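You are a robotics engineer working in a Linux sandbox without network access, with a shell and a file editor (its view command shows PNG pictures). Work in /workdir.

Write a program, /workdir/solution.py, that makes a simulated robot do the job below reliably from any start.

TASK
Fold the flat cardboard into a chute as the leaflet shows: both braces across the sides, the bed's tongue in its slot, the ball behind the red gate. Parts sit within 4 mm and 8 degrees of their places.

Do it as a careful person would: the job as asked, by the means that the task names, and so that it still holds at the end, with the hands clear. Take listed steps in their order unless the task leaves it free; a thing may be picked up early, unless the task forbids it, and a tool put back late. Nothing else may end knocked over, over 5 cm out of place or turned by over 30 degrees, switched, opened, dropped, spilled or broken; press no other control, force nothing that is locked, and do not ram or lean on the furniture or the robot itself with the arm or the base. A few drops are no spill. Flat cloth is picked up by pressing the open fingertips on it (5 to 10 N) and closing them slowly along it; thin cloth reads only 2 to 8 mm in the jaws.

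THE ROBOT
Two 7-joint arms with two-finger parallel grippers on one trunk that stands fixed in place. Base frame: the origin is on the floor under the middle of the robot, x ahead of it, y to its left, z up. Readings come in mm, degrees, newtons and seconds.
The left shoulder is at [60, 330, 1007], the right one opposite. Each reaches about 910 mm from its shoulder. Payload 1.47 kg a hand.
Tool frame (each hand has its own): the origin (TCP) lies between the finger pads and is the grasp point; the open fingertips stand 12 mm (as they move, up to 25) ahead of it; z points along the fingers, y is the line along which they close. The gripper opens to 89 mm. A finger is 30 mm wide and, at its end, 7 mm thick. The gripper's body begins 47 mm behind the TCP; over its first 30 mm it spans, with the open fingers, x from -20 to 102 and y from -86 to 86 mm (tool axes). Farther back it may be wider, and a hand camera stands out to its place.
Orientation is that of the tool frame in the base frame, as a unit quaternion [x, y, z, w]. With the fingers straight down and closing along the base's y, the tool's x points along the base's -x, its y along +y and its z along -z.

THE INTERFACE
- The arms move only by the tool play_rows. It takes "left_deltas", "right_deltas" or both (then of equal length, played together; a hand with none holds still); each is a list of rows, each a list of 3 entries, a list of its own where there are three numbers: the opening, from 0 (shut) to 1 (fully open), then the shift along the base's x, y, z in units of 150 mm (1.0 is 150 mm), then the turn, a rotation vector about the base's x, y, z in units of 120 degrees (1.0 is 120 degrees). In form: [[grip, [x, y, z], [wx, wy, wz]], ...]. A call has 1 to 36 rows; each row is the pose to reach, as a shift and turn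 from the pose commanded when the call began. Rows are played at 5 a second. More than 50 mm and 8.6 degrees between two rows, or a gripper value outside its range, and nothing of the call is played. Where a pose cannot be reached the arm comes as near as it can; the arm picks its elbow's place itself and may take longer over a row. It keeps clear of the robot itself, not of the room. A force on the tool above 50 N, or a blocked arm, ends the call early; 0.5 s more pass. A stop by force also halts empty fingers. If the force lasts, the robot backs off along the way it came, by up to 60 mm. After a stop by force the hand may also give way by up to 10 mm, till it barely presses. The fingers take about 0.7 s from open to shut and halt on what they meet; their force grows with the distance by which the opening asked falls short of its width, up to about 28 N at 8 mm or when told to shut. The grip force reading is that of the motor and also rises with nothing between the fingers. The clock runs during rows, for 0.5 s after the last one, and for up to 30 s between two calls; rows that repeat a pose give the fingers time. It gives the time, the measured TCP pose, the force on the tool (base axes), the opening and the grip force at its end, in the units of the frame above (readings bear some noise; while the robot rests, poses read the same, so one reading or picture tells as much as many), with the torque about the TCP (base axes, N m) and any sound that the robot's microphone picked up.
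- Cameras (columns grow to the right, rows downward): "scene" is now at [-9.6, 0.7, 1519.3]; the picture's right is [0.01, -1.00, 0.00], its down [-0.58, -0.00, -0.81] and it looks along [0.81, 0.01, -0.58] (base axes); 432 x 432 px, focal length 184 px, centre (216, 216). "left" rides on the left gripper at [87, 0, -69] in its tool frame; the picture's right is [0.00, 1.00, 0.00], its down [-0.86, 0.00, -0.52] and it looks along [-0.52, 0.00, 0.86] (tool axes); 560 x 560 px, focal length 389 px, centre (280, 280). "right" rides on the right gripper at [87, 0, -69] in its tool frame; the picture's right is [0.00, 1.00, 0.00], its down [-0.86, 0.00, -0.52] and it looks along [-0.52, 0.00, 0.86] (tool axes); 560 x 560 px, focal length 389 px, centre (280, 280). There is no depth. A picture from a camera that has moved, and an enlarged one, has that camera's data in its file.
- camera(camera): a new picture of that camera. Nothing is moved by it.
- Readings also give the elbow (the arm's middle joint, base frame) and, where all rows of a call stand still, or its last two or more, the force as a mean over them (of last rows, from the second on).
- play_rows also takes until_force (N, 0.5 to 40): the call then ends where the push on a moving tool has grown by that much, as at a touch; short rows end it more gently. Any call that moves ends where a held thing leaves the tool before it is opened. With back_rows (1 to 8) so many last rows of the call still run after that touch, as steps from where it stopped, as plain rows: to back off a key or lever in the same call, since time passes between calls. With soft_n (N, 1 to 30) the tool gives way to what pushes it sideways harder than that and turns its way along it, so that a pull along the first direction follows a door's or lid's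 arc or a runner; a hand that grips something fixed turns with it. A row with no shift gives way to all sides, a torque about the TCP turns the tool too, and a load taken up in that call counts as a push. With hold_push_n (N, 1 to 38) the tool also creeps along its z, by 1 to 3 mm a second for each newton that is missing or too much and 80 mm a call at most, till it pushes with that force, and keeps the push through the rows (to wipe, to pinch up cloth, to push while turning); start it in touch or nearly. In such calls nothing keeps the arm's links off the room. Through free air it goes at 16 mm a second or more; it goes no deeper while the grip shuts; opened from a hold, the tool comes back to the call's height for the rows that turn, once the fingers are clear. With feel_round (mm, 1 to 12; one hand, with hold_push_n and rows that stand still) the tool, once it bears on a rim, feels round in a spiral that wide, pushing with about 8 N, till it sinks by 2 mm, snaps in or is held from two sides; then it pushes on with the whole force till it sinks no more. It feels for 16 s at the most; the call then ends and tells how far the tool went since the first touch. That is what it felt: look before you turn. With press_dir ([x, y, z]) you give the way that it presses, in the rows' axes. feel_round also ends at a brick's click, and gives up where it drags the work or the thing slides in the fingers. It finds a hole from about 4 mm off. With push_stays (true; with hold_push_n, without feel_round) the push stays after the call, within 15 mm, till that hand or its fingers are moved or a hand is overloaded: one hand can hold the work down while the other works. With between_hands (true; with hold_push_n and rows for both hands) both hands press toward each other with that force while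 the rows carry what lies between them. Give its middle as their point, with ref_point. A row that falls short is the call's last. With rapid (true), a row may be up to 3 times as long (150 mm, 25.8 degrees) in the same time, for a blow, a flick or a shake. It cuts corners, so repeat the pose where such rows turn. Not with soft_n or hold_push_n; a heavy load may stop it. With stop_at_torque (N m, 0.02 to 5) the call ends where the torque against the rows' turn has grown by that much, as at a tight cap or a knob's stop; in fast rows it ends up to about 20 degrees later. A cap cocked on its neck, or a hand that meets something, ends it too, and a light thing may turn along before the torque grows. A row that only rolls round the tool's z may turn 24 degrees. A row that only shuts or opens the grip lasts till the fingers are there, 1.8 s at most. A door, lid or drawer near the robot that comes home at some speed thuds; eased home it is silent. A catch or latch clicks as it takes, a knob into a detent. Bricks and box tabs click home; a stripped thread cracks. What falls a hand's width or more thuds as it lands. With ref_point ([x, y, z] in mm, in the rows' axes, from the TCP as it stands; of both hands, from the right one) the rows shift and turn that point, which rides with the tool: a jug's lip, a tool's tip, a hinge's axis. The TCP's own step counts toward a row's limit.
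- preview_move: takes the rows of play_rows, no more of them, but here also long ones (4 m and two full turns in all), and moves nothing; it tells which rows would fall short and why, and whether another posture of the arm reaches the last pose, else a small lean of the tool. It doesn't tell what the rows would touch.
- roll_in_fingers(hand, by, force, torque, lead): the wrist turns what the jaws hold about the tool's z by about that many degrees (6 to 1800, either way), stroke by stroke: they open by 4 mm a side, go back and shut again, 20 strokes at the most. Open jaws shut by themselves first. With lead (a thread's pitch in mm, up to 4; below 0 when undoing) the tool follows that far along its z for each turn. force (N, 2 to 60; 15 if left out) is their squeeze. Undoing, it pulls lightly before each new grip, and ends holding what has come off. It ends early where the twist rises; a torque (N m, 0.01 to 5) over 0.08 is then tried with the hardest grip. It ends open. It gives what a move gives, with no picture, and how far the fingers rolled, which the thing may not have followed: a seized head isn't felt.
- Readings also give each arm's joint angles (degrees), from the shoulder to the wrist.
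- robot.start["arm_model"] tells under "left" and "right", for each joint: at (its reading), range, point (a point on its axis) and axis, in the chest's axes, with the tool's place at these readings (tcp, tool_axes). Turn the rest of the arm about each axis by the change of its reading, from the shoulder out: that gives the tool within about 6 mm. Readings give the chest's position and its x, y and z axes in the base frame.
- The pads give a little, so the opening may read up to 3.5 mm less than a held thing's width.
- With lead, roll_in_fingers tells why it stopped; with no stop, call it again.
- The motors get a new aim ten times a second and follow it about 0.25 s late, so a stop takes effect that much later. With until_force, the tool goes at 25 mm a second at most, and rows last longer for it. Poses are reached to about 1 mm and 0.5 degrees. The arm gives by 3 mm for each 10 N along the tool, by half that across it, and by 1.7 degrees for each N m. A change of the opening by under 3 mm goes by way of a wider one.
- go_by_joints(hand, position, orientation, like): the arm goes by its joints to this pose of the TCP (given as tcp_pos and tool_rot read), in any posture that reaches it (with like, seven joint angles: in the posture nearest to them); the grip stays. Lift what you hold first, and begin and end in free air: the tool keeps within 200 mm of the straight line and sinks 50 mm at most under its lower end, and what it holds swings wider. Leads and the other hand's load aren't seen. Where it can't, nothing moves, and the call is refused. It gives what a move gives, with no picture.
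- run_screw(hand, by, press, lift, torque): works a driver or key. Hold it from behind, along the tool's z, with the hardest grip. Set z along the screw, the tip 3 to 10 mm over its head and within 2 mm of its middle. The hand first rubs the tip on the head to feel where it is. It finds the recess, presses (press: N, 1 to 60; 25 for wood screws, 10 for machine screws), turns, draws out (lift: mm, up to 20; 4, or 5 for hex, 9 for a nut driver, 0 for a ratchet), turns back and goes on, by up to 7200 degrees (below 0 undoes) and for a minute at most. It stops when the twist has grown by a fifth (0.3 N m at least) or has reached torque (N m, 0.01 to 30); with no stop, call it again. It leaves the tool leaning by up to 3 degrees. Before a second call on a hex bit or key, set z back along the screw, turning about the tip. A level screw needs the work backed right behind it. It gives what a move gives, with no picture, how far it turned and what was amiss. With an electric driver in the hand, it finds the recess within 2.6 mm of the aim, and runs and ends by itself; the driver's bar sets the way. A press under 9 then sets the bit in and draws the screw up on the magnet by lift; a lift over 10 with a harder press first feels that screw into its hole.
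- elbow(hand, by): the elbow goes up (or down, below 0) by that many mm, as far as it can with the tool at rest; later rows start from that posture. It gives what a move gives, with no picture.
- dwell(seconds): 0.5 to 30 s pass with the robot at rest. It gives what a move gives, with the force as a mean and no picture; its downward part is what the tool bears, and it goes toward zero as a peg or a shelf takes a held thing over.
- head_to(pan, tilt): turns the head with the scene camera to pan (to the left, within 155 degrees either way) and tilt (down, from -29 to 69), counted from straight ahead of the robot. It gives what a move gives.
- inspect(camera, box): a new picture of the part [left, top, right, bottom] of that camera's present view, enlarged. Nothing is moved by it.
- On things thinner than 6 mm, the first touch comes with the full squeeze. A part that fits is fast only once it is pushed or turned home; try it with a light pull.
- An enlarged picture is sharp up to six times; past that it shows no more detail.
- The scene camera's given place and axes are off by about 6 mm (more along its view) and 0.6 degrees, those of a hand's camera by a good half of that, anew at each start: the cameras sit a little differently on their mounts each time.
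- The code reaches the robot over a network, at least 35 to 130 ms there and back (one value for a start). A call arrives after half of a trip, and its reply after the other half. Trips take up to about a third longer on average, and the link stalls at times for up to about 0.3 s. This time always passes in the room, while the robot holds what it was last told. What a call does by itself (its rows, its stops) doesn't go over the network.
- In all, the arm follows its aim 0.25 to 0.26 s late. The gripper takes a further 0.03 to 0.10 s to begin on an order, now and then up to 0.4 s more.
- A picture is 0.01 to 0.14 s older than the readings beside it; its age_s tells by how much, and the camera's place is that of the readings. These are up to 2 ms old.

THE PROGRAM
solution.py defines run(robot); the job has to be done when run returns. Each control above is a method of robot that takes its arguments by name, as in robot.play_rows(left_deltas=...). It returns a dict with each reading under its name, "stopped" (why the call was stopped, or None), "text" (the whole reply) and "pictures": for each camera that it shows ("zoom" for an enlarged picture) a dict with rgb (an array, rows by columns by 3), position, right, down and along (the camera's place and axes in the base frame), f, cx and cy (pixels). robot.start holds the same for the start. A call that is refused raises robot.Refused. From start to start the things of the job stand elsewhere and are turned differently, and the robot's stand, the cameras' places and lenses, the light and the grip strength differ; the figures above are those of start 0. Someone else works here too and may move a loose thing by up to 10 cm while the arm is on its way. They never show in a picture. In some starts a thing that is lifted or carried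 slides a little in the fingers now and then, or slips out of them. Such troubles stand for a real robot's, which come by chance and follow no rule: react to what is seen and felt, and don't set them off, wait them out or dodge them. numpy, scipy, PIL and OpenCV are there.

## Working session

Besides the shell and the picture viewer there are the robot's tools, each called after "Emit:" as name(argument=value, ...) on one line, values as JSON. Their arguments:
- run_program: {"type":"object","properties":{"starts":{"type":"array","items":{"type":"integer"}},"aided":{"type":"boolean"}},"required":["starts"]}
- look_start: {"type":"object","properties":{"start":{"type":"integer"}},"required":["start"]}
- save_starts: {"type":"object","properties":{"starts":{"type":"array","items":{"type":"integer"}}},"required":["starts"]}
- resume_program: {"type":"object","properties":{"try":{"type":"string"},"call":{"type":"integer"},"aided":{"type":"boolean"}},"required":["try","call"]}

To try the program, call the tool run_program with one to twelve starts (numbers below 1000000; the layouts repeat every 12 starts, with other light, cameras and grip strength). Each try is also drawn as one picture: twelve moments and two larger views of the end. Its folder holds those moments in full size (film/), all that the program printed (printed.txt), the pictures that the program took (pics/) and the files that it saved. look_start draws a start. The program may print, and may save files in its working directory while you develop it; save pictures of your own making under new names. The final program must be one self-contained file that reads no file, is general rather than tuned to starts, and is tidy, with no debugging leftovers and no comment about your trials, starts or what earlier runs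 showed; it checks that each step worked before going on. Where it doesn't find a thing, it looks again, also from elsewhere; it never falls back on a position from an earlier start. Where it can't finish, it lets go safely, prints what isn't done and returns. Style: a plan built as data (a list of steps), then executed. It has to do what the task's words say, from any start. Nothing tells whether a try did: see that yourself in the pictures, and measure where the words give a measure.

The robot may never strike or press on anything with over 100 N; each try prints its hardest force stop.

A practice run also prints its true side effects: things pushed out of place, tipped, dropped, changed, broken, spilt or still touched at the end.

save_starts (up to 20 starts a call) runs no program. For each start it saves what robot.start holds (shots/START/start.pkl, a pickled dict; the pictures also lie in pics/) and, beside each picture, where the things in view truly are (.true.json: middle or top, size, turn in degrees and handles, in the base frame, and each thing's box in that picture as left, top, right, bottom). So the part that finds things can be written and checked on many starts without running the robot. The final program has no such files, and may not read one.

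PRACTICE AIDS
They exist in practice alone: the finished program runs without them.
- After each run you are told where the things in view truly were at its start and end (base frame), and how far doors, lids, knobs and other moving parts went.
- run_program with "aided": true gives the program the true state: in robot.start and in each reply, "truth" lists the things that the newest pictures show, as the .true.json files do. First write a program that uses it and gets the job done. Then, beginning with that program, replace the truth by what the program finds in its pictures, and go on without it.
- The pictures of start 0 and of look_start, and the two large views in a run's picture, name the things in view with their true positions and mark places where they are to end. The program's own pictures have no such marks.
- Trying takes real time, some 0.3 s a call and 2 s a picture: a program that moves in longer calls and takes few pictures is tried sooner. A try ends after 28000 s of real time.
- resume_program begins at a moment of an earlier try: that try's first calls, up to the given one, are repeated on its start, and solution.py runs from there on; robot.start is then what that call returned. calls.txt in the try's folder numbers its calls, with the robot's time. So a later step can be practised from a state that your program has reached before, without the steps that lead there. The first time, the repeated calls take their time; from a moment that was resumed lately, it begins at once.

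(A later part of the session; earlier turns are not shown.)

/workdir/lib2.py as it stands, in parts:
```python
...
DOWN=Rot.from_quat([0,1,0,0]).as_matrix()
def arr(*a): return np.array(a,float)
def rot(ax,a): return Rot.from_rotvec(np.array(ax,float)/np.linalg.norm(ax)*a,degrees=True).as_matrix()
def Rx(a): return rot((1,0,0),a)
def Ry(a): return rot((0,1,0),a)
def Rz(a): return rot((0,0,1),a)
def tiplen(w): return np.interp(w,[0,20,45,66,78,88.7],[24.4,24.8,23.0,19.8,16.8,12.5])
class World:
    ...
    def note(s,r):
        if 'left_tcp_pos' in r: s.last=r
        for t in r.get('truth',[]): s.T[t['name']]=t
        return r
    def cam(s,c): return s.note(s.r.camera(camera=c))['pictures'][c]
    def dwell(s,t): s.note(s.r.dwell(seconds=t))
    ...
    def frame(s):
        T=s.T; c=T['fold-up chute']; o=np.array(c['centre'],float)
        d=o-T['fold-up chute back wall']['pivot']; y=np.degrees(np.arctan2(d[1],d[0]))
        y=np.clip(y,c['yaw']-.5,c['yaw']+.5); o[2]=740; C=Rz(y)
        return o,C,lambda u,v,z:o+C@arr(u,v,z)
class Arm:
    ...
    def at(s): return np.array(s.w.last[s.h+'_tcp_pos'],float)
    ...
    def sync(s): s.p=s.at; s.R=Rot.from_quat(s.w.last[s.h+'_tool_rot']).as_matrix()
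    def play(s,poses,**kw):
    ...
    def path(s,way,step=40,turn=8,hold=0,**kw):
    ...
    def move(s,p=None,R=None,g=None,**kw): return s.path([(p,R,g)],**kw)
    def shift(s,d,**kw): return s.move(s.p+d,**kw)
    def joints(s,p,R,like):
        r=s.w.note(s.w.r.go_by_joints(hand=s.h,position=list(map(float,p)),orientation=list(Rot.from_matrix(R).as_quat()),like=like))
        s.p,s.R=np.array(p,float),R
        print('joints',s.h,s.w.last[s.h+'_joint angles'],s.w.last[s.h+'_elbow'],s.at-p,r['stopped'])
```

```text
truly, at the start (base frame, mm): fold-up chute middle [671.0, 174.0, 741.0], turned -95.0 degrees; tall brace middle [713.0, -142.0, 785.0], turned -12.0 degrees; low brace middle [732.0, -74.0, 767.0], turned -12.0 degrees; red gate middle [605.0, -48.0, 784.0], turned -12.0 degrees; orange ball middle [596.0, -118.0, 771.0], turned -102.0 degrees; fold-up chute near side middle [604.0, 204.0, 741.0], turned to 0.0 degrees (shut 90.0, open 0.0); yellow towel middle [625.0, -361.0, 768.0]; small parts board middle [662.0, -96.0, 751.0], turned -102.0 degrees; fold-up chute back wall middle [685.0, 346.0, 741.0], turned to -0.0 degrees (shut 90.0, open 0.0); fold-up chute far side middle [743.0, 193.0, 741.0], turned to 0.0 degrees (shut 90.0, open 0.0)
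truly, at the end (base frame, mm): fold-up chute middle [694.0, 178.0, 742.0], turned -96.0 degrees; tall brace middle [592.0, 156.0, 744.0], turned -14.0 degrees; low brace middle [599.0, 104.0, 744.0], turned -11.0 degrees; red gate middle [650.0, 150.0, 747.0], turned -19.0 degrees; orange ball middle [1162.0, -98.0, 761.0], turned -49.0 degrees; small parts board middle [662.0, -95.0, 751.0], turned -102.0 degrees; yellow towel middle [625.0, -361.0, 768.0]; fold-up chute near side middle [627.0, 210.0, 742.0], turned to -0.0 degrees (shut 90.0, open 0.0)
truly, parts that move: fold-up chute near side turns from 90 (shut) to 0 (open) degrees: 0 at the start, 0 to 0 on the way, -0 at the end; fold-up chute back wall turns from 90 (shut) to 0 (open) degrees: -0 at the start, -0.1 to 0.3 on the way, 0.2 at the end; fold-up chute far side turns from 90 (shut) to 0 (open) degrees: 0 at the start, 0 to 0 on the way, 0 at the end; fold-up chute long bed turns from 109 (shut) to 0 (open) degrees: 0 at the start, -0.3 to 0 on the way, -0.3 at the end
joints left [-14.0, -13.6, -2.6, 109.3, -0.7, 84.0, 73.4] [42.0, 327.5, 1304.6] [-0.1  0.1  0.5] None
joints right [23.3, 5.1, 0.1, 105.5, 0.3, 69.6, 23.5] [130.6, -300.4, 1293.0] [-0.3  0.4 -0.1] None
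{'fold-up c': [671.0, 174.0, 741.0], 'tall brac': [713.0, -142.0, 785.0], 'low brace': [732.0, -74.0, 767.0], 'red gate': [605.0, -48.0, 784.0], 'orange ba': [596.0, -118.0, 771.0], 'yellow to': [625.0, -361.0, 768.0], 'small par': [662.0, -96.0, 751.0]}
   tall grip [  6.2  -1.7 -31.8] -12.0 0 2.8
   tall lift [  6.4  -1.  -31.6] -12.0 0 2.8
   tall carry [  6.   -0.8 -37.9] -12.0 2 2.8
   tall carry [  7.5  -1.7 -38. ] -12.0 1 2.9
   low  grip [  5.3  -0.9 -23.5] -12.0 0 2.8
   low  lift [  6.   -1.3 -24.2] -12.0 0 2.8
   low  carry [  6.   -1.6 -24.1] -12.0 0 2.8
   low  carry [  6.   -1.2 -24. ] -12.0 0 2.8
   red  grip [  3.7  -0.8 -30.4] -12.0 0 2.5
   red  lift [  3.6  -0.4 -29.7] -12.0 0 2.5
   red  carry [  4.3  -1.  -30. ] -12.0 0 2.5
   red  carry [  3.8  -0.4 -29.8] -12.0 0 2.5
   oran grip [ 2.2  0.1 -6. ] -102.0 1 42.5
   oran lift [ 2.1 -0.2 -5.8] -102.0 0 42.5
   oran carry [ 2.4  0.2 -5.9] -102.0 0 42.5
  STOP stopped in row 8 (right hand): the force on the tool passed its limit at 50 N (the readings are from after the stop); the commanded pose is now the measured one
   oran carry [ 1.6 -0.4 -4.9] -102.0 5 41.6
{'fold-up c': [694.0, 178.0, 742.0], 'tall brac': [592.0, 156.0, 744.0], 'low brace': [599.0, 104.0, 744.0], 'red gate': [650.0, 150.0, 747.0], 'orange ba': [1162.0, -98.0, 761.0], 'yellow to': [625.0, -361.0, 768.0], 'small par': [662.0, -95.0, 751.0], 'blue t-sh': [980.0, -132.0, 771.0], 'red sock': [955.0, -336.0, 743.0], 'chute lea': [993.0, 265.0, 873.0]}

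start 7: the program ran to its end; ended at 149 s after 101 calls; force stops 0; side effects: none; picture: runs/036_start7/film.png
truly, at the start (base frame, mm): fold-up chute middle [637.0, 144.0, 741.0], turned -86.0 degrees; tall brace middle [712.0, -179.0, 785.0], turned -3.0 degrees; low brace middle [721.0, -109.0, 767.0], turned -3.0 degrees; red gate middle [591.0, -101.0, 784.0], turned -3.0 degrees; orange ball middle [592.0, -171.0, 771.0], turned -93.0 degrees; fold-up chute near side middle [566.0, 164.0, 741.0], turned to 0.0 degrees (shut 90.0, open 0.0); fold-up chute back wall middle [624.0, 317.0, 741.0], turned to -0.0 degrees (shut 90.0, open 0.0); fold-up chute far side middle [705.0, 174.0, 741.0], turned to 0.0 degrees (shut 90.0, open 0.0); small parts board middle [654.0, -140.0, 751.0], turned -93.0 degrees; fold-up chute long bed middle [611.0, 486.0, 741.0], turned to 0.0 degrees (shut 109.0, open 0.0); yellow towel middle [575.0, -411.0, 768.0]
truly, at the end (base frame, mm): fold-up chute middle [644.0, 147.0, 741.0], turned -85.0 degrees; tall brace middle [570.0, 170.0, 745.0], turned 0.0 degrees; low brace middle [617.0, 183.0, 748.0], turned -20.0 degrees; red gate middle [666.0, 176.0, 748.0], turned -16.0 degrees; orange ball middle [687.0, 116.0, 764.0], turned -153.0 degrees; small parts board middle [654.0, -142.0, 751.0], turned -93.0 degrees; yellow towel middle [575.0, -411.0, 768.0]; fold-up chute long bed middle [616.0, 488.0, 742.0], turned to -0.0 degrees (shut 109.0, open 0.0); fold-up chute near side middle [572.0, 165.0, 742.0], turned to 0.5 degrees (shut 90.0, open 0.0); fold-up chute back wall middle [630.0, 319.0, 742.0], turned to 0.0 degrees (shut 90.0, open 0.0); fold-up chute far side middle [712.0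, 177.0, 741.0], turned to -0.0 degrees (shut 90.0, open 0.0)
truly, parts that move: fold-up chute near side turns from 90 (shut) to 0 (open) degrees: 0 at the start, 0 to 0.6 on the way, 0.5 at the end; fold-up chute back wall turns from 90 (shut) to 0 (open) degrees: -0 at the start, -0 to -0 on the way, 0 at the end; fold-up chute far side turns from 90 (shut) to 0 (open) degrees: 0 at the start, 0 to 0.1 on the way, -0 at the end; fold-up chute long bed turns from 109 (shut) to 0 (open) degrees: 0 at the start, 0 to 0 on the way, -0 at the end
joints left [-14.5, -13.4, -2.3, 109.2, -0.5, 84.0, 73.4] [44.1, 328.6, 1302.1] [0.3 0.7 0. ] None
joints right [26.6, 4.8, -3.2, 105.8, 0.2, 69.2, 23.4] [129.1, -297.2, 1294.0] [ 0.1 -0.3  0. ] None
{'fold-up c': [637.0, 144.0, 741.0], 'tall brac': [712.0, -179.0, 785.0], 'low brace': [721.0, -109.0, 767.0], 'red gate': [591.0, -101.0, 784.0], 'orange ba': [592.0, -171.0, 771.0], 'small par': [654.0, -140.0, 751.0], 'yellow to': [575.0, -411.0, 768.0]}
   tall grip [  4.1  -0.1 -30.2] -3.0 0 3.1
   tall lift [  4.1   0.1 -29.5] -3.0 0 3.1
   tall carry [  4.2   0.2 -29.9] -3.0 0 3.1
   tall carry [  4.4  -0.4 -29.4] -3.0 0 3.1
   low  grip [  4.3  -0.2 -23.3] -3.0 0 2.7
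   low  lift [  4.1  -0.2 -23.5] -3.0 0 2.7
   low  carry [  3.7  -0.1 -23.5] -3.0 0 2.7
   low  carry [  4.3  -0.4 -23.5] -3.0 0 2.7
   red  grip [  3.7   0.2 -32.4] -3.0 0 2.8
   red  lift [  3.6  -0.1 -31.4] -3.0 0 2.8
   red  carry [  3.8   0.3 -31.7] -3.0 0 2.8
   red  carry [  3.6  -0.4 -31.9] -3.0 0 2.8
   oran grip [ 3.6  0.3 -5.8] -93.0 1 42.3
   oran lift [ 3.6 -0.5 -5.8] -93.0 1 42.3
   oran carry [ 3.5 -0.1 -5.2] -93.0 1 42.3
   oran carry [ 4.2 -0.4 -5.5] -93.0 0 42.3
{'fold-up c': [644.0, 147.0, 741.0], 'tall brac': [570.0, 170.0, 745.0], 'low brace': [617.0, 183.0, 748.0], 'red gate': [666.0, 176.0, 748.0], 'orange ba': [687.0, 116.0, 764.0], 'small par': [654.0, -142.0, 751.0], 'yellow to': [575.0, -411.0, 768.0], 'blue t-sh': [930.0, -182.0, 771.0], 'red sock': [905.0, -387.0, 743.0], 'chute lea': [921.0, 182.0, 873.0]}

start 8: the program ran to its end; ended at 148 s after 101 calls; force stops 0; side effects: none; picture: runs/036_start8/film.png
truly, at the start (base frame, mm): fold-up chute middle [601.0, 202.0, 741.0], turned -109.0 degrees; tall brace middle [612.0, -120.0, 785.0], turned -4.0 degrees; low brace middle [621.0, -50.0, 767.0], turned -4.0 degrees; red gate middle [491.0, -42.0, 784.0], turned -4.0 degrees; orange ball middle [492.0, -113.0, 771.0], turned -94.0 degrees; fold-up chute near side middle [543.0, 247.0, 741.0], turned to 0.0 degrees (shut 90.0, open 0.0); yellow towel middle [525.0, -361.0, 768.0]; small parts board middle [554.0, -81.0, 751.0], turned -94.0 degrees; fold-up chute back wall middle [656.0, 365.0, 741.0], turned to -0.0 degrees (shut 90.0, open 0.0); fold-up chute far side middle [676.0, 203.0, 741.0], turned to 0.0 degrees (shut 90.0, open 0.0); fold-up chute long bed middle [711.0, 526.0, 741.0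], turned to 0.0 degrees (shut 109.0, open 0.0)
truly, at the end (base frame, mm): fold-up chute middle [606.0, 204.0, 742.0], turned -109.0 degrees; tall brace middle [578.0, 180.0, 745.0], turned -3.0 degrees; low brace middle [608.0, 170.0, 747.0], turned -14.0 degrees; red gate middle [638.0, 172.0, 750.0], turned -11.0 degrees; orange ball middle [651.0, 115.0, 764.0], turned -94.0 degrees; small parts board middle [554.0, -78.0, 751.0], turned -94.0 degrees; yellow towel middle [525.0, -361.0, 768.0]; fold-up chute near side middle [547.0, 250.0, 742.0], turned to -0.0 degrees (shut 90.0, open 0.0); blue t-shirt middle [880.0, -132.0, 771.0]; fold-up chute back wall middle [661.0, 368.0, 742.0], turned to -0.0 degrees (shut 90.0, open 0.0)
truly, parts that move: fold-up chute near side turns from 90 (shut) to 0 (open) degrees: 0 at the start, -0.1 to 0 on the way, -0 at the end; fold-up chute back wall turns from 90 (shut) to 0 (open) degrees: -0 at the start, -0.1 to -0 on the way, -0 at the end; fold-up chute far side turns from 90 (shut) to 0 (open) degrees: 0 at the start, 0 to 0 on the way, 0 at the end; fold-up chute long bed turns from 109 (shut) to 0 (open) degrees: 0 at the start, 0 to 0.1 on the way, 0 at the end
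joints left [-13.6, -13.5, -3.0, 109.4, -0.7, 84.0, 73.6] [38.5, 327.5, 1300.5] [ 0.  -0.1 -0.2] None
joints right [25.4, 5.0, -1.9, 105.4, 0.0, 69.7, 23.3] [132.5, -296.2, 1293.7] [ 0.2 -0.5  0.5] None
{'fold-up c': [601.0, 202.0, 741.0], 'tall brac': [612.0, -120.0, 785.0], 'low brace': [621.0, -50.0, 767.0], 'red gate': [491.0, -42.0, 784.0], 'orange ba': [492.0, -113.0, 771.0], 'yellow to': [525.0, -361.0, 768.0], 'small par': [554.0, -81.0, 751.0], 'blue t-sh': [880.0, -132.0, 771.0]}
   tall grip [  5.6  -0.1 -32.8] -4.0 1 3.0
   tall lift [  5.5  -0.5 -33.6] -4.0 0 3.0
   tall carry [  5.8   0.2 -32.8] -4.0 0 3.0
   tall carry [  5.2   0.2 -31.9] -4.0 0 3.0
   low  grip [  6.7  -0.4 -24.4] -4.0 0 2.8
   low  lift [  6.8  -0.1 -24.3] -4.0 0 2.8
   low  carry [  5.9  -0.3 -25.2] -4.0 0 2.8
   low  carry [  6.6  -0.8 -24.5] -4.0 0 2.8
   red  grip [  4.1  -1.  -32.6] -4.0 1 2.7
   red  lift [  3.9  -0.2 -31.9] -4.0 0 2.7
   red  carry [  3.9  -0.4 -31.7] -4.0 0 2.7
   red  carry [  3.3  -0.3 -31.7] -4.0 0 2.7
   oran grip [ 0.4  0.  -4.2] -95.0 2 42.2
   oran lift [ 0.   0.4 -3.7] -95.0 2 42.2
   oran carry [ 0.1  0.  -4.5] -95.0 2 42.2
   oran carry [-0.1 -0.2 -4. ] -95.0 1 42.2
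{'fold-up c': [606.0, 204.0, 742.0], 'tall brac': [578.0, 180.0, 745.0], 'low brace': [608.0, 170.0, 747.0], 'red gate': [638.0, 172.0, 750.0], 'orange ba': [651.0, 115.0, 764.0], 'yellow to': [525.0, -361.0, 768.0], 'small par': [554.0, -78.0, 751.0], 'blue t-sh': [880.0, -132.0, 771.0], 'red sock': [855.0, -337.0, 743.0], 'chute lea': [884.0, 193.0, 873.0]}

start 9: the program ran to its end; ended at 151 s after 101 calls; force stops 0; side effects: none; picture: runs/036_start9/film.png
truly, at the start (base frame, mm): fold-up chute middle [649.0, 67.0, 741.0], turned -92.0 degrees; tall brace middle [705.0, -220.0, 785.0], turned 9.0 degrees; low brace middle [699.0, -150.0, 767.0], turned 9.0 degrees; red gate middle [571.0, -171.0, 784.0], turned 9.0 degrees; orange ball middle [587.0, -239.0, 771.0], turned -81.0 degrees; fold-up chute near side middle [580.0, 95.0, 741.0], turned to 0.0 degrees (shut 90.0, open 0.0); yellow towel middle [625.0, -461.0, 768.0]; small parts board middle [641.0, -195.0, 751.0], turned -81.0 degrees; fold-up chute back wall middle [655.0, 240.0, 741.0], turned to -0.0 degrees (shut 90.0, open 0.0); fold-up chute far side middle [720.0, 89.0, 741.0], turned to 0.0 degrees (shut 90.0, open 0.0)
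truly, at the end (base frame, mm): fold-up chute middle [665.0, 75.0, 741.0], turned -93.0 degrees; tall brace middle [571.0, 170.0, 744.0], turned 11.0 degrees; low brace middle [625.0, 168.0, 748.0], turned 4.0 degrees; red gate middle [656.0, 181.0, 748.0], turned 4.0 degrees; orange ball middle [660.0, 125.0, 764.0], turned -92.0 degrees; small parts board middle [640.0, -194.0, 751.0], turned -81.0 degrees; fold-up chute near side middle [596.0, 102.0, 741.0], turned to 0.0 degrees (shut 90.0, open 0.0); fold-up chute far side middle [736.0, 96.0, 742.0], turned to 0.0 degrees (shut 90.0, open 0.0); yellow towel middle [625.0, -461.0, 768.0]; fold-up chute long bed middle [681.0, 417.0, 742.0], turned to -0.2 degrees (shut 109.0, open 0.0)
truly, parts that move: fold-up chute near side turns from 90 (shut) to 0 (open) degrees: 0 at the start, 0 to 0 on the way, 0 at the end; fold-up chute back wall turns from 90 (shut) to 0 (open) degrees: -0 at the start, -0 to 0.1 on the way, 0.1 at the end; fold-up chute far side turns from 90 (shut) to 0 (open) degrees: 0 at the start, 0 to 0.1 on the way, 0 at the end; fold-up chute long bed turns from 109 (shut) to 0 (open) degrees: 0 at the start, -0.2 to 0 on the way, -0.2 at the end
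joints left [-14.0, -13.6, -2.7, 109.4, -0.5, 84.0, 73.5] [40.8, 327.3, 1302.2] [-0.2  0.   0. ] None
joints right [23.5, 5.1, -0.1, 105.3, 0.3, 69.7, 23.2] [133.9, -298.3, 1292.5] [0.5 0.3 0.3] None
{'fold-up c': [649.0, 67.0, 741.0], 'tall brac': [705.0, -220.0, 785.0], 'low brace': [699.0, -150.0, 767.0], 'red gate': [571.0, -171.0, 784.0], 'orange ba': [587.0, -239.0, 771.0], 'yellow to': [625.0, -461.0, 768.0], 'small par': [641.0, -195.0, 751.0]}
   tall grip [  2.9   0.8 -34.6] 9.0 0 2.6
   tall lift [  2.9  -0.1 -34. ] 9.0 0 2.6
   tall carry [  2.7  -0.3 -33.6] 9.0 0 2.6
   tall carry [  3.3   0.6 -38.4] 9.0 1 2.6
   low  grip [  4.2   1.  -25.5] 9.0 0 2.6
   low  lift [  4.6   0.8 -25.8] 9.0 0 2.6
   low  carry [  4.6   0.3 -25.9] 9.0 0 2.6
   low  carry [  4.4   0.8 -25.9] 9.0 1 2.6
   red  grip [  5.    0.8 -31.4] 9.0 0 2.9
   red  lift [  4.9   0.5 -31. ] 9.0 0 2.9
   red  carry [  5.1   1.  -31.7] 9.0 0 2.9
   red  carry [  4.1   1.1 -31.5] 9.0 0 2.9
   oran grip [ 1.7 -0.1 -5.1] -81.0 5 42.0
   oran lift [ 2.3  0.2 -4.8] -81.0 5 42.0
   oran carry [ 2.7  0.3 -4.7] -81.0 5 42.0
   oran carry [ 2.4  0.  -4.3] -81.0 6 42.0
{'fold-up c': [665.0, 75.0, 741.0], 'tall brac': [571.0, 170.0, 744.0], 'low brace': [625.0, 168.0, 748.0], 'red gate': [656.0, 181.0, 748.0], 'orange ba': [660.0, 125.0, 764.0], 'yellow to': [625.0, -461.0, 768.0], 'small par': [640.0, -194.0, 751.0], 'blue t-sh': [980.0, -232.0, 771.0], 'red sock': [955.0, -437.0, 743.0], 'chute lea': [978.0, 115.0, 873.0]}

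start 10: the program ran to its end; ended at 146 s after 101 calls; force stops 0; side effects: none; picture: runs/036_start10/film.png
truly, at the start (base frame, mm): fold-up chute middle [623.0, 193.0, 741.0], turned -88.0 degrees; tall brace middle [662.0, -77.0, 785.0], turned -2.0 degrees; low brace middle [670.0, -7.0, 767.0], turned -2.0 degrees; red gate middle [540.0, -2.0, 784.0], turned -2.0 degrees; orange ball middle [542.0, -72.0, 771.0], turned -92.0 degrees; yellow towel middle [575.0, -311.0, 768.0]; small parts board middle [603.0, -39.0, 751.0], turned -92.0 degrees; fold-up chute near side middle [552.0, 215.0, 741.0], turned to 0.0 degrees (shut 90.0, open 0.0); fold-up chute back wall middle [617.0, 365.0, 741.0], turned to -0.0 degrees (shut 90.0, open 0.0); fold-up chute far side middle [692.0, 219.0, 741.0], turned to 0.0 degrees (shut 90.0, open 0.0)
truly, at the end (base frame, mm): fold-up chute middle [637.0, 197.0, 741.0], turned -87.0 degrees; tall brace middle [573.0, 94.0, 744.0], turned 0.0 degrees; low brace middle [611.0, 164.0, 744.0], turned 3.0 degrees; red gate middle [655.0, 177.0, 747.0], turned 4.0 degrees; orange ball middle [653.0, 117.0, 764.0], turned -95.0 degrees; small parts board middle [603.0, -40.0, 751.0], turned -92.0 degrees; yellow towel middle [575.0, -311.0, 768.0]; fold-up chute long bed middle [622.0, 540.0, 742.0], turned to -0.0 degrees (shut 109.0, open 0.0); fold-up chute back wall middle [629.0, 370.0, 741.0], turned to 0.0 degrees (shut 90.0, open 0.0); fold-up chute near side middle [566.0, 219.0, 741.0], turned to -0.0 degrees (shut 90.0, open 0.0)
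truly, parts that move: fold-up chute near side turns from 90 (shut) to 0 (open) degrees: 0 at the start, 0 to 0 on the way, -0 at the end; fold-up chute back wall turns from 90 (shut) to 0 (open) degrees: -0 at the start, -0.1 to 0.1 on the way, 0 at the end; fold-up chute far side turns from 90 (shut) to 0 (open) degrees: 0 at the start, 0 to 0.9 on the way, 0.8 at the end; fold-up chute long bed turns from 109 (shut) to 0 (open) degrees: 0 at the start, -0.2 to 0 on the way, -0 at the end
joints left [-13.4, -13.5, -3.1, 109.2, -0.8, 84.1, 73.7] [40.7, 328.4, 1302.4] [-0.2 -0.3  0.1] None
joints right [28.0, 5.2, -4.6, 105.3, 0.3, 69.8, 23.4] [131.5, -298.4, 1292.3] [-0.1 -0.1 -0.1] None
{'fold-up c': [623.0, 193.0, 741.0], 'tall brac': [662.0, -77.0, 785.0], 'low brace': [670.0, -7.0, 767.0], 'red gate': [540.0, -2.0, 784.0], 'orange ba': [542.0, -72.0, 771.0], 'yellow to': [575.0, -311.0, 768.0], 'small par': [603.0, -39.0, 751.0]}
   tall grip [  3.9  -0.3 -31.6] -2.0 1 2.8
   tall lift [  3.8  -0.3 -32.3] -2.0 0 2.8
   tall carry [  4.4   0.  -32. ] -2.0 0 2.8
   tall carry [  4.1   0.2 -32.2] -2.0 0 2.8
   low  grip [  4.1   0.3 -22.8] -2.0 0 2.7
   low  lift [  4.3   0.4 -23.1] -2.0 0 2.7
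   low  carry [  4.2  -0.2 -23.1] -2.0 0 2.7
   low  carry [  4.1   0.1 -22.8] -2.0 0 2.7
   red  grip [  3.2  -0.5 -32.7] -2.0 0 2.9
   red  lift [  3.6  -0.2 -32.6] -2.0 0 2.9
   red  carry [  3.   -0.4 -33. ] -2.0 0 2.9
   red  carry [  3.7  -0.2 -32.1] -2.0 1 2.9
   oran grip [ 3.4  0.3 -5.2] -92.0 1 42.4
   oran lift [ 2.9 -0.2 -4.7] -92.0 1 42.4
   oran carry [ 3.2 -0.2 -4.4] -92.0 1 42.4
   oran carry [ 3.7  0.3 -4.3] -92.0 1 42.4
{'fold-up c': [637.0, 197.0, 741.0], 'tall brac': [573.0, 94.0, 744.0], 'low brace': [611.0, 164.0, 744.0], 'red gate': [655.0, 177.0, 747.0], 'orange ba': [653.0, 117.0, 764.0], 'yellow to': [575.0, -311.0, 768.0], 'small par': [603.0, -40.0, 751.0], 'blue t-sh': [930.0, -82.0, 771.0], 'red sock': [905.0, -286.0, 743.0], 'chute lea': [973.0, 367.0, 873.0]}

start 11: the program ran to its end; ended at 160 s after 101 calls; force stops 0; side effects: none; picture: runs/036_start11/film.png
truly, at the start (base frame, mm): fold-up chute middle [716.0, 161.0, 741.0], turned -91.0 degrees; tall brace middle [726.0, -132.0, 785.0], turned -8.0 degrees; low brace middle [741.0, -63.0, 767.0], turned -8.0 degrees; red gate middle [613.0, -45.0, 784.0], turned -8.0 degrees; orange ball middle [608.0, -115.0, 771.0], turned -98.0 degrees; fold-up chute near side middle [647.0, 187.0, 741.0], turned to 0.0 degrees (shut 90.0, open 0.0)
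truly, at the end (base frame, mm): fold-up chute middle [716.0, 161.0, 742.0], turned -91.0 degrees; tall brace middle [564.0, 156.0, 743.0], turned -2.0 degrees; low brace middle [599.0, 148.0, 747.0], turned 2.0 degrees; red gate middle [628.0, 162.0, 751.0], turned -1.0 degrees; orange ball middle [859.0, 85.0, 761.0], turned -75.0 degrees; small parts board middle [671.0, -91.0, 751.0], turned -98.0 degrees; yellow towel middle [625.0, -361.0, 768.0]; fold-up chute near side middle [647.0, 187.0, 741.0], turned to 0.0 degrees (shut 90.0, open 0.0)
truly, parts that move: fold-up chute near side turns from 90 (shut) to 0 (open) degrees: 0 at the start, 0 to 0 on the way, 0 at the end; fold-up chute far side turns from 90 (shut) to 0 (open) degrees: 0 at the start, 0 to 0 on the way, -0 at the end; fold-up chute back wall turns from 90 (shut) to 0 (open) degrees: -0 at the start, -0 to -0 on the way, -0 at the end; fold-up chute long bed turns from 109 (shut) to 0 (open) degrees: 0 at the start, 0 to 0 on the way, 0 at the end
joints left [-13.3, -13.5, -3.5, 109.2, -0.6, 84.1, 73.5] [44.6, 331.9, 1303.4] [-0.3  0.6  0.1] None
joints right [24.9, 5.0, -1.6, 105.5, 0.4, 69.6, 23.2] [129.1, -300.5, 1292.1] [-0.2 -0.6 -0.2] None
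{'fold-up c': [716.0, 161.0, 741.0], 'tall brac': [726.0, -132.0, 785.0], 'low brace': [741.0, -63.0, 767.0], 'red gate': [613.0, -45.0, 784.0], 'orange ba': [608.0, -115.0, 771.0], 'small par': [672.0, -89.0, 751.0], 'yellow to': [625.0, -361.0, 768.0]}
   tall grip [  1.5  -0.1 -32.8] -8.0 0 2.8
   tall lift [  1.7  -0.3 -42.9] -8.0 0 2.8
   tall carry [  0.8  -0.6 -43.4] -8.0 0 2.8
   tall carry [  1.3  -0.4 -43. ] -8.0 1 3.2
   low  grip [  4.4  -0.5 -24. ] -9.0 0 3.1
   low  lift [  4.4  -0.9 -24.4] -9.0 0 3.1
   low  carry [  4.    0.  -24.1] -9.0 0 3.1
   low  carry [  3.9  -0.1 -24.7] -9.0 0 3.1
   red  grip [  4.    0.  -32.9] -8.0 0 2.6
   red  lift [  3.7  -0.1 -32.5] -8.0 0 2.6
   red  carry [  3.9  -0.7 -32.5] -8.0 0 2.6
   red  carry [  3.2  -0.4 -29.3] -8.0 2 2.6
   oran grip [ 1.4  0.6 -9.6] -99.0 2 42.4
   oran lift [ 1.4 -0.1 -9. ] -99.0 2 42.4
   oran carry [ 1.8 -0.2 -9.6] -99.0 2 42.4
   oran carry [ 1.7  0.  -9.1] -99.0 7 42.4
  ! right hand out of reach, approached as far as the arm can: row 3 (row 3: the arm is stretched; short by 31.0 mm and 0.0 degrees)
  STOP None
{'fold-up c': [716.0, 161.0, 742.0], 'tall brac': [564.0, 156.0, 743.0], 'low brace': [599.0, 148.0, 747.0], 'red gate': [628.0, 162.0, 751.0], 'orange ba': [859.0, 85.0, 761.0], 'small par': [671.0, -91.0, 751.0], 'yellow to': [625.0, -361.0, 768.0], 'blue t-sh': [980.0, -132.0, 771.0], 'red sock': [955.0, -337.0, 743.0], 'chute lea': [1001.0, 205.0, 873.0]}
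```

```bash
cd /workdir; cat > exp6.py <<'E'
import sys,pickle
from lib2 import *
sys.stdout=open('log.txt','w',buffering=1)
cs=lambda a:np.cos(np.radians(a)); sn=lambda a:np.sin(np.radians(a))
SHOTS=[]
def settle(A,a): A.dwell(1.0); a.sync()
def snap(A,t,c='left'):
    A.dwell(0.5); r=A.note(A.r.camera(camera=c)); SHOTS.append((t,c,r['pictures'][c],r['truth'],dict(A.T),{k:v for k,v in r.items() if 'tcp' in k or 'rot' in k or 'width' in k}))
    pickle.dump(SHOTS,open('shots.pkl','wb')); st(A,t)
def st(A,t,parts=()):
    T=A.T; k=T['fold-up chute']; a=A.L
    print('%-9s'%t,'L',a.at,a.F,a.width,'|',k['centre'],k['yaw'],k['tilt'],[T[n]['now'] for n in ('fold-up chute '+x for x in('near side','far side','back wall','long bed')) if n in T],*[(T[p]['centre'],T[p]['yaw'],T[p]['tilt']) for p in parts if p in T])
def look(A,t,parts=(),c='left'): A.cam(c); st(A,t,parts)
def aim(P,dist,yaw,lean):
    R=Rz(yaw-180)@Ry(-lean)@Rz(180)@DOWN; al=R@arr(-.516,0,.8565)
    return arr(*P)-al*dist-R@arr(87,0,-69)+R@arr(-.8565,0,-.516)*dist*.2,R
def LJ(A,p,R):
    yaw=np.degrees(np.arctan2(R[0,1]*-1,R[1,1]))%360; b=np.degrees(np.arctan2(330-p[1],p[0]-60))
    A.L.joints(p,R,[b,0,0,110,0,60,np.clip(yaw-180+b,-170,170)])
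def view(A,t,P,dist,yaw,lean): LJ(A,*aim(P,dist,yaw,lean)); snap(A,t)
def park(A): A.R.joints(arr(350,-290,1080),Rz(-90)@DOWN,[8,-30,0,132,0,80,-82])
def ready(A): A.R.joints(arr(500,-20,980),Rx(45)@Rz(-90)@DOWN,[23,10,0,115,57,51,-104])
def hold(A,u,v,F=28):
    o,C,W=A.frame(); H=A.R
    Rh=C@Ry(45)@DOWN; off=Rh@arr(-13,0,24.4)
    H.path([(W(u,v,90)-off,Rh,0),(W(u,v,12)-off,Rh)],hold=1)
    H.move(W(u,v,-6)-off,Rh,until_force=5)
    H.move(hold=4,hold_push_n=F,press_dir=[0,0,-1],push_stays=True); print('hold',C.T@(H.at+off-o),H.F,A.last['right_elbow'])
def unhold(A,up=(0,-80,130)):
    H=A.R; H.sync(); H.shift([0,0,20],step=7); settle(A,H); H.shift(up)
def prelift(A,u0=-350,a1=75):
    o,C,W=A.frame(); L=A.L; R=C@DOWN; t=tiplen(72)
    LJ(A,W(u0,0,180),R); L.move(W(u0,0,t+6),g=72,hold=1)
    L.move(W(u0,0,t-6),until_force=3)
    L.shift([0,0,tiplen(52)-t-0.3],g=55,hold=1); L.move(g=47,hold=2); print('pinch',L.at,L.F,L.width)
    p0,R0,g=L.p,L.R,L.g; V=C[:,1]; H1=W(-130,0,1.5)
    pose=lambda a:(H1+rot(V,a)@(p0-H1),rot(V,a)@R0,g)
    L.play([pose(a) for a in np.linspace(0,a1,20)[1:]])
    A.dwell(8); L.move(g=75,hold=2)
    L.path([(L.p+[0,0,60],),(W(-200,0,300),R0)])
def grip_wall(A,d=58,depth=13):
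    L=A.L; o,C,W=A.frame(); a=A.T['fold-up chute back wall']['now']
    Q=C@Ry(a); P=W(-130,0,1.5)+Q@arr(-d,0,0); R=Q@DOWN; n=Q[:,2]
    LJ(A,P+n*130,R); L.move(P+n*(22-depth),g=75,step=20,hold=1)
    L.move(g=30,hold=4); print('wall',L.at,L.F,L.width,A.last['left_gripper_force'])
    return o,C
def roll(A,o,C,s,a,wait=10):
    L=A.L; p1,R,g=L.p,L.R,L.g; U=C[:,0]
    P=o+s*28*C[:,1]+[0,0,1.5]; out=[]
    for k in np.linspace(0,a,int(a/6)+2)[1:]:
        Q=rot(U,-s*k); out.append((P+Q@(p1-P)+[0,0,3*min(1,k/30)],Q@R,g))
    L.play(out+out[-1:]*wait+out[::-1][1:]+[(p1,R,g)])
def centre(A,u=0,z=0): return A.frame()[2](u,0,z)
def prefold(A):
    L=A.L; b=(arr(*A.T['tall brace']['centre'])+A.T['red gate']['centre'])/2
    ready(A); hold(A,75,0); prelift(A); unhold(A); ready(A)
    view(A,'creased',centre(A,-130),400,180,25)
    o,C=grip_wall(A); roll(A,o,C,-1,50)
    o2=arr(np.clip(o[0]-50,520,555),max(o[1],b[1]+310),740); C2=Rz(-90); Q=C2@C.T
    L.move(o2+Q@(L.p-o)+[0,0,1],Q@L.R,step=15,turn=2); L.shift([0,0,-1])
    roll(A,o2,C2,1,43)
    L.move(g=75,hold=2); L.shift(-L.R[:,2]*100); view(A,'rolled',o2+[0,60,0],400,180,20)
def fold(A,s,u=-30):
    L=A.L; view(A,'held',centre(A,-50),330,180,10); o,C,W=A.frame()
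    th0=A.T['fold-up chute '+('near' if s<0 else 'far')+' side']['now']
    r=121-0.343*(u-6+130)
    R=C@Rz(-90-s*10)@DOWN
    tcp=lambda r,z:W(u,s*(28+r+15),z+24.4)
    L.path([(tcp(r*cs(th0)+8,170),R,0),(tcp(r*cs(th0)+8,3),R),(tcp(r*cs(th0)+1,3),R)])
    for a,b in [(th0,30),(30,45),(45,60)]:
        L.play([(tcp(r*cs(t)-1-5*(t-th0)/(60-th0),3+0.85*r*(sn(t)-sn(th0))),R,0) for t in np.linspace(a,b,7)[1:]]); look(A,'arc%d'%b); print(A.R.F)
    L.move(tcp(0,58),step=8)
    L.move(tcp(-45,58),step=8,until_force=2.5); look(A,'limit')
    A.dwell(12)
    L.path([(tcp(35,70),),(tcp(50,180),)],step=15); look(A,'released')
def squeeze(A,lead=104,w=58,z=23):
    H=A.R; o,C,W=A.frame()
    R=C@Ry(45)@DOWN; tcp=lambda u,z,w:W(u,0,z)-R@arr(15,0,tiplen(w))
    H.path([(tcp(170,110,88.7),R,88.7),(tcp(145,z,88.7),)])
    H.move(tcp(lead,z,88.7),step=6)
    H.play([(tcp(lead,z,k),R,k) for k in list(np.linspace(85,w,8))+[w,w]]); print('squeeze',H.width,A.last['right_gripper_force'])
def unsqueeze(A):
    H=A.R; H.move(H.p+H.R[:,2]*3,g=72,hold=1); H.shift(-H.R[:,2]*120)
PL={'tall brace':(67,35,-34,25,-100,3,110),'low brace':(30,22,-32.5,15,10,3,73),'red gate':(65,22,-32.5,45,-55,64.5,96)}
def pick(A,name):
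    h,tilt,v,dz=PL[name][:4]; b=A.T[name]
    view(A,'part',b['centre'],230,240,10); b=A.T[name]
    B=Rz(b['yaw']); top=arr(*b['centre'][:2],b['foot_top_z'][1]); L=A.L
    R=B@Ry(-tilt)@Rz(180)@DOWN; p=top+B@arr(v,0,-dz)-R@arr(15,0,24.4)
    LJ(A,p+[0,0,dz+70],R); L.move(g=26); snap(A,'above')
    L.move(p,step=15,hold=1); L.move(g=0,hold=3); look(A,'gripped',[name])
    rel=(R.T@(top-[0,0,h]-p),R.T@B)
    L.move(p+[0,0,16],step=4); L.move(p+[0,0,110]); look(A,'lifted',[name])
    return rel
def insert(A,name,rel):
    h,tilt,v,dz,u,z0,z1=PL[name]; o,C,W=A.frame(); L=A.L
    R=C@Rz(90)@rel[1].T; tcp=lambda z:W(u,0,z)-R@rel[0]
    L.move(tcp(z1+40),R); snap(A,'hover'); o,C,W=A.frame(); R=C@Rz(90)@rel[1].T
    L.move(tcp(z1+20),R,hold=1)
    r=L.move(tcp(z0),step=5,until_force=6); look(A,'in',[name])
    L.move(g=20,hold=2); L.path([(L.p-L.R[:,2]*40,),(L.p-L.R[:,2]*40+[0,0,150],)]); look(A,'left it',[name])
def press(A,name):
    h,tilt,v,dz,u,z0,z1=PL[name]; o,C,W=A.frame(); L=A.L
    LJ(A,W(u,0,220),C@Rz(-90)@DOWN); L.move(g=0); L.move(W(u,0,z0+h+24.4+25),hold=1)
    L.move(W(u,0,z0+h+24.4-4),step=4,until_force=6); print('pressed',L.at[2]-740-24.4-z0-h); look(A,'pressed',[name])
    L.move(W(u,0,220),g=0)
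def carry(A,name,rel):
    o,C,W=A.frame(); R=C@Rz(90)@rel[1].T; LJ(A,W(PL[name][4],0,190)-R@rel[0],R); snap(A,'carried')
def first_half(A):
    L,H=A.L,A.R
    park(A); view(A,'s0',(640,200,740),480,180,31); c=centre(A)
    view(A,'s1',centre(A,-40),330,270,0); view(A,'s2',centre(A,-20),300,180,25); view(A,'s3',centre(A,-20),300,120,10)
    view(A,'b0',(620,-100,750),420,225,25)
    prefold(A)
    hold(A,80,12); fold(A,-1); unhold(A,(0,0,10)); hold(A,80,-12); fold(A,1); unhold(A); park(A)
    view(A,'folded',centre(A,-40),350,180,15); view(A,'folded',centre(A,-40),350,250,0)
    rel=pick(A,'tall brace'); carry(A,'tall brace',rel); ready(A); squeeze(A); look(A,'squeezed')
    insert(A,'tall brace',rel); unsqueeze(A); park(A)
    view(A,'tall in',centre(A,-40),330,250,0); press(A,'tall brace')
    rel=pick(A,'low brace'); carry(A,'low brace',rel); insert(A,'low brace',rel)
    view(A,'low in',centre(A,-40),330,250,0); press(A,'low brace')
def bed_over(A):
    L,H=A.L,A.R
    ready(A); hold(A,75,0)
    view(A,'strip',centre(A,-250,60),450,180,20); o,C,W=A.frame(); a0=A.T['fold-up chute back wall']['now']-1.5
    R=C@DOWN; tcp=lambda u,z:W(u-15,0,z+24.4); c,s=cs,sn
    LJ(A,tcp(-130-349*c(a0)-15,349*s(a0)+70),R); L.move(tcp(-130-349*c(a0)-15,349*s(a0)-30),g=6)
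    r=lambda a:np.interp(a,[a0,60,90],[347,335,325])
    L.play([(tcp(-130-r(t)*c(t),r(t)*s(t)-30),R,6) for t in np.linspace(a0,112,36)]); look(A,'112')
    L.play([(tcp(-100-200*c(t),81+200*s(t)),L.R,6) for t in np.linspace(112,140,12)],)
    H.sync(); H.shift([0,0,14],step=5); H.shift([0,-170,60]); settle(A,H)
    r=lambda t:np.interp(t,[140,190],[200,150])
    L.play([(tcp(-100-r(t)*c(t),81+r(t)*s(t)),L.R,6) for t in np.linspace(140,190,24)],)
    L.shift([0,0,-40],step=4,until_force=3); A.cam('right'); look(A,'down')
E
cat > solution.py <<'E'
import sys; sys.path.insert(0,'/workdir')
from exp6 import *
def run(robot):
    A=World(robot); L,H=A.L,A.R
    first_half(A); bed_over(A)
    A.dwell(5); snap(A,'down','right')
    squeeze(A,w=56)
    o,C,W=A.frame()
    for k in range(9):
        L.move(L.p-C[:,0]*5,step=2,hold_push_n=4,press_dir=[0,0,-1]); A.cam('right'); look(A,'drag %d'%(5*k+5))
    A.dwell(3)
    L.shift([0,0,40],step=4); A.cam('right'); look(A,'lifted')
E
cat > last.sh <<'E'
#!/bin/bash
d=$(ls -d /workdir/runs/* | sort -V | tail -${1:-1} | head -1); echo $d; cat $d/log.txt $d/printed.txt 2>/dev/null | sed -e 's/; the commanded pose.*//' -e 's/\.0\([],]\)/\1/g' -e 's/  */ /g' | cut -c1-${2:-180}
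E
```

```text
(no output)
```

Emit:
run_program(starts=[10], aided=true)

```text
start 10: the program crashed; ended at 17 s after 14 calls; force stops 0; side effects: none; picture: runs/037_start10/film.png
truly, at the start (base frame, mm): fold-up chute middle [623.0, 193.0, 741.0], turned -88.0 degrees; tall brace middle [662.0, -77.0, 785.0], turned -2.0 degrees; low brace middle [670.0, -7.0, 767.0], turned -2.0 degrees; red gate middle [540.0, -2.0, 784.0], turned -2.0 degrees; orange ball middle [542.0, -72.0, 771.0], turned -92.0 degrees; yellow towel middle [575.0, -311.0, 768.0]; small parts board middle [603.0, -39.0, 751.0], turned -92.0 degrees; fold-up chute near side middle [552.0, 215.0, 741.0], turned to 0.0 degrees (shut 90.0, open 0.0); fold-up chute back wall middle [617.0, 365.0, 741.0], turned to -0.0 degrees (shut 90.0, open 0.0); fold-up chute far side middle [692.0, 219.0, 741.0], turned to 0.0 degrees (shut 90.0, open 0.0)
truly, at the end (base frame, mm): fold-up chute middle [623.0, 193.0, 741.0], turned -88.0 degrees; tall brace middle [662.0, -77.0, 785.0], turned -2.0 degrees; low brace middle [670.0, -7.0, 767.0], turned -2.0 degrees; red gate middle [540.0, -2.0, 784.0], turned -2.0 degrees; orange ball middle [542.0, -72.0, 771.0], turned -92.0 degrees; fold-up chute near side middle [552.0, 215.0, 741.0], turned to 0.0 degrees (shut 90.0, open 0.0); fold-up chute far side middle [692.0, 219.0, 741.0], turned to 0.0 degrees (shut 90.0, open 0.0); fold-up chute back wall middle [617.0, 365.0, 741.0], turned to -0.0 degrees (shut 90.0, open 0.0); yellow towel middle [575.0, -311.0, 768.0]; small parts board middle [603.0, -39.0, 751.0], turned -92.0 degrees; fold-up chute long bed middle [612.0, 535.0, 741.0], turned to 0.0 degrees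 (shut 109.0, open 0.0); chute leaflet middle [973.0, 367.0, 873.0], turned -89.0 degrees
truly, parts that move: fold-up chute near side turns from 90 (shut) to 0 (open) degrees: 0 at the start, 0 to 0 on the way, 0 at the end; fold-up chute back wall turns from 90 (shut) to 0 (open) degrees: -0 at the start, -0 to -0 on the way, -0 at the end; fold-up chute far side turns from 90 (shut) to 0 (open) degrees: 0 at the start, 0 to 0 on the way, 0 at the end; fold-up chute long bed turns from 109 (shut) to 0 (open) degrees: 0 at the start, 0 to 0 on the way, 0 at the end
Traceback (most recent call last):
  File "solution.py", line 5, in run
    first_half(A); bed_over(A)
    ~~~~~~~~~~^^^
  File "/workdir/exp6.py", line 113, in first_half
    view(A,'b0',(620,-100,750),420,225,25)
    ~~~~^^^^^^^^^^^^^^^^^^^^^^^^^^^^^^^^^^
  File "/workdir/exp6.py", line 20, in view
    def view(A,t,P,dist,yaw,lean): LJ(A,*aim(P,dist,yaw,lean)); snap(A,t)
                                   ~~^^^^^^^^^^^^^^^^^^^^^^^^^
  File "/workdir/exp6.py", line 19, in LJ
    A.L.joints(p,R,[b,0,0,110,0,60,np.clip(yaw-180+b,-170,170)])
    ~~~~~~~~~~^^^^^^^^^^^^^^^^^^^^^^^^^^^^^^^^^^^^^^^^^^^^^^^^^^
  File "/workdir/lib2.py", line 63, in joints
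    r=s.w.note(s.w.r.go_by_joints(hand=s.h,position=list(map(float,p)),orientation=list(Rot.from_matrix(R).as_quat()),like=like))
               ~~~~~~~~~~~~~~~~~~^^^^^^^^^^^^^^^^^^^^^^^^^^^^^^^^^^^^^^^^^^^^^^^^^^^^^^^^^^^^^^^^^^^^^^^^^^^^^^^^^^^^^^^^^^^^^^^
Refused: it found no way there; nothing moved
```

```bash
cd /workdir; ./last.sh 1 150 | grep -v "^joints.*None"
```

```text
/workdir/runs/037_start10
joints right [47.4, -12.9, -29.8, 121.2, -4.7, 70.5, -145.9] [67.8, -364.6, 1304.4] [111.5 74. -68.1] stopped (right hand): the arm was blocked (forea
s0 L [ 505.8 200.5 1116.3] [ 0.2 -0.5 -0.6] 88.9 | [623, 193, 741] -88.0 0 [0, 0, -0]
s1 L [621.9 260.2 987.8] [1.2 0.2 0.7] 88.9 | [623, 193, 741] -88.0 0 [0, 0, -0, 0]
s2 L [544.8 212.8 945.3] [ 0.3 -0.3 0. ] 88.9 | [623, 193, 741] -88.0 0 [0, 0, -0, 0]
s3 L [612. 231.9 958.6] [0.6 0.2 0.1] 88.9 | [623, 193, 741] -88.0 0 [0, 0, -0, 0]
Traceback (most recent call last):
 File "solution.py", line 5, in run
 first_half(A); bed_over(A)
 ~~~~~~~~~~^^^
 File "/workdir/exp6.py", line 113, in first_half
 view(A,'b0',(620,-100,750),420,225,25)
 ~~~~^^^^^^^^^^^^^^^^^^^^^^^^^^^^^^^^^^
 File "/workdir/exp6.py", line 20, in view
 def view(A,t,P,dist,yaw,lean): LJ(A,*aim(P,dist,yaw,lean)); snap(A,t)
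 ~~^^^^^^^^^^^^^^^^^^^^^^^^^
 File "/workdir/exp6.py", line 19, in LJ
 A.L.joints(p,R,[b,0,0,110,0,60,np.clip(yaw-180+b,-170,170)])
 ~~~~~~~~~~^^^^^^^^^^^^^^^^^^^^^^^^^^^^^^^^^^^^^^^^^^^^^^^^^^
 File "/workdir/lib2.py", line 63, in joints
 r=s.w.note(s.w.r.go_by_joints(hand=s.h,position=list(map(float,p)),orientation=list(Rot.from_matrix(R).as_quat()),like=like))
 ~~~~~~~~~~~~~~~~~~^^^^^^^^^^^^^^^^^^^^^^^^^^^^^^^^^^^^^^^^^^^^^^^^^^^^^^^^^^^^^^^^^^^^^^^^^^^^^^^^^^^^^^^^^^^^^^^
Refused: it found no way there; nothing moved
```

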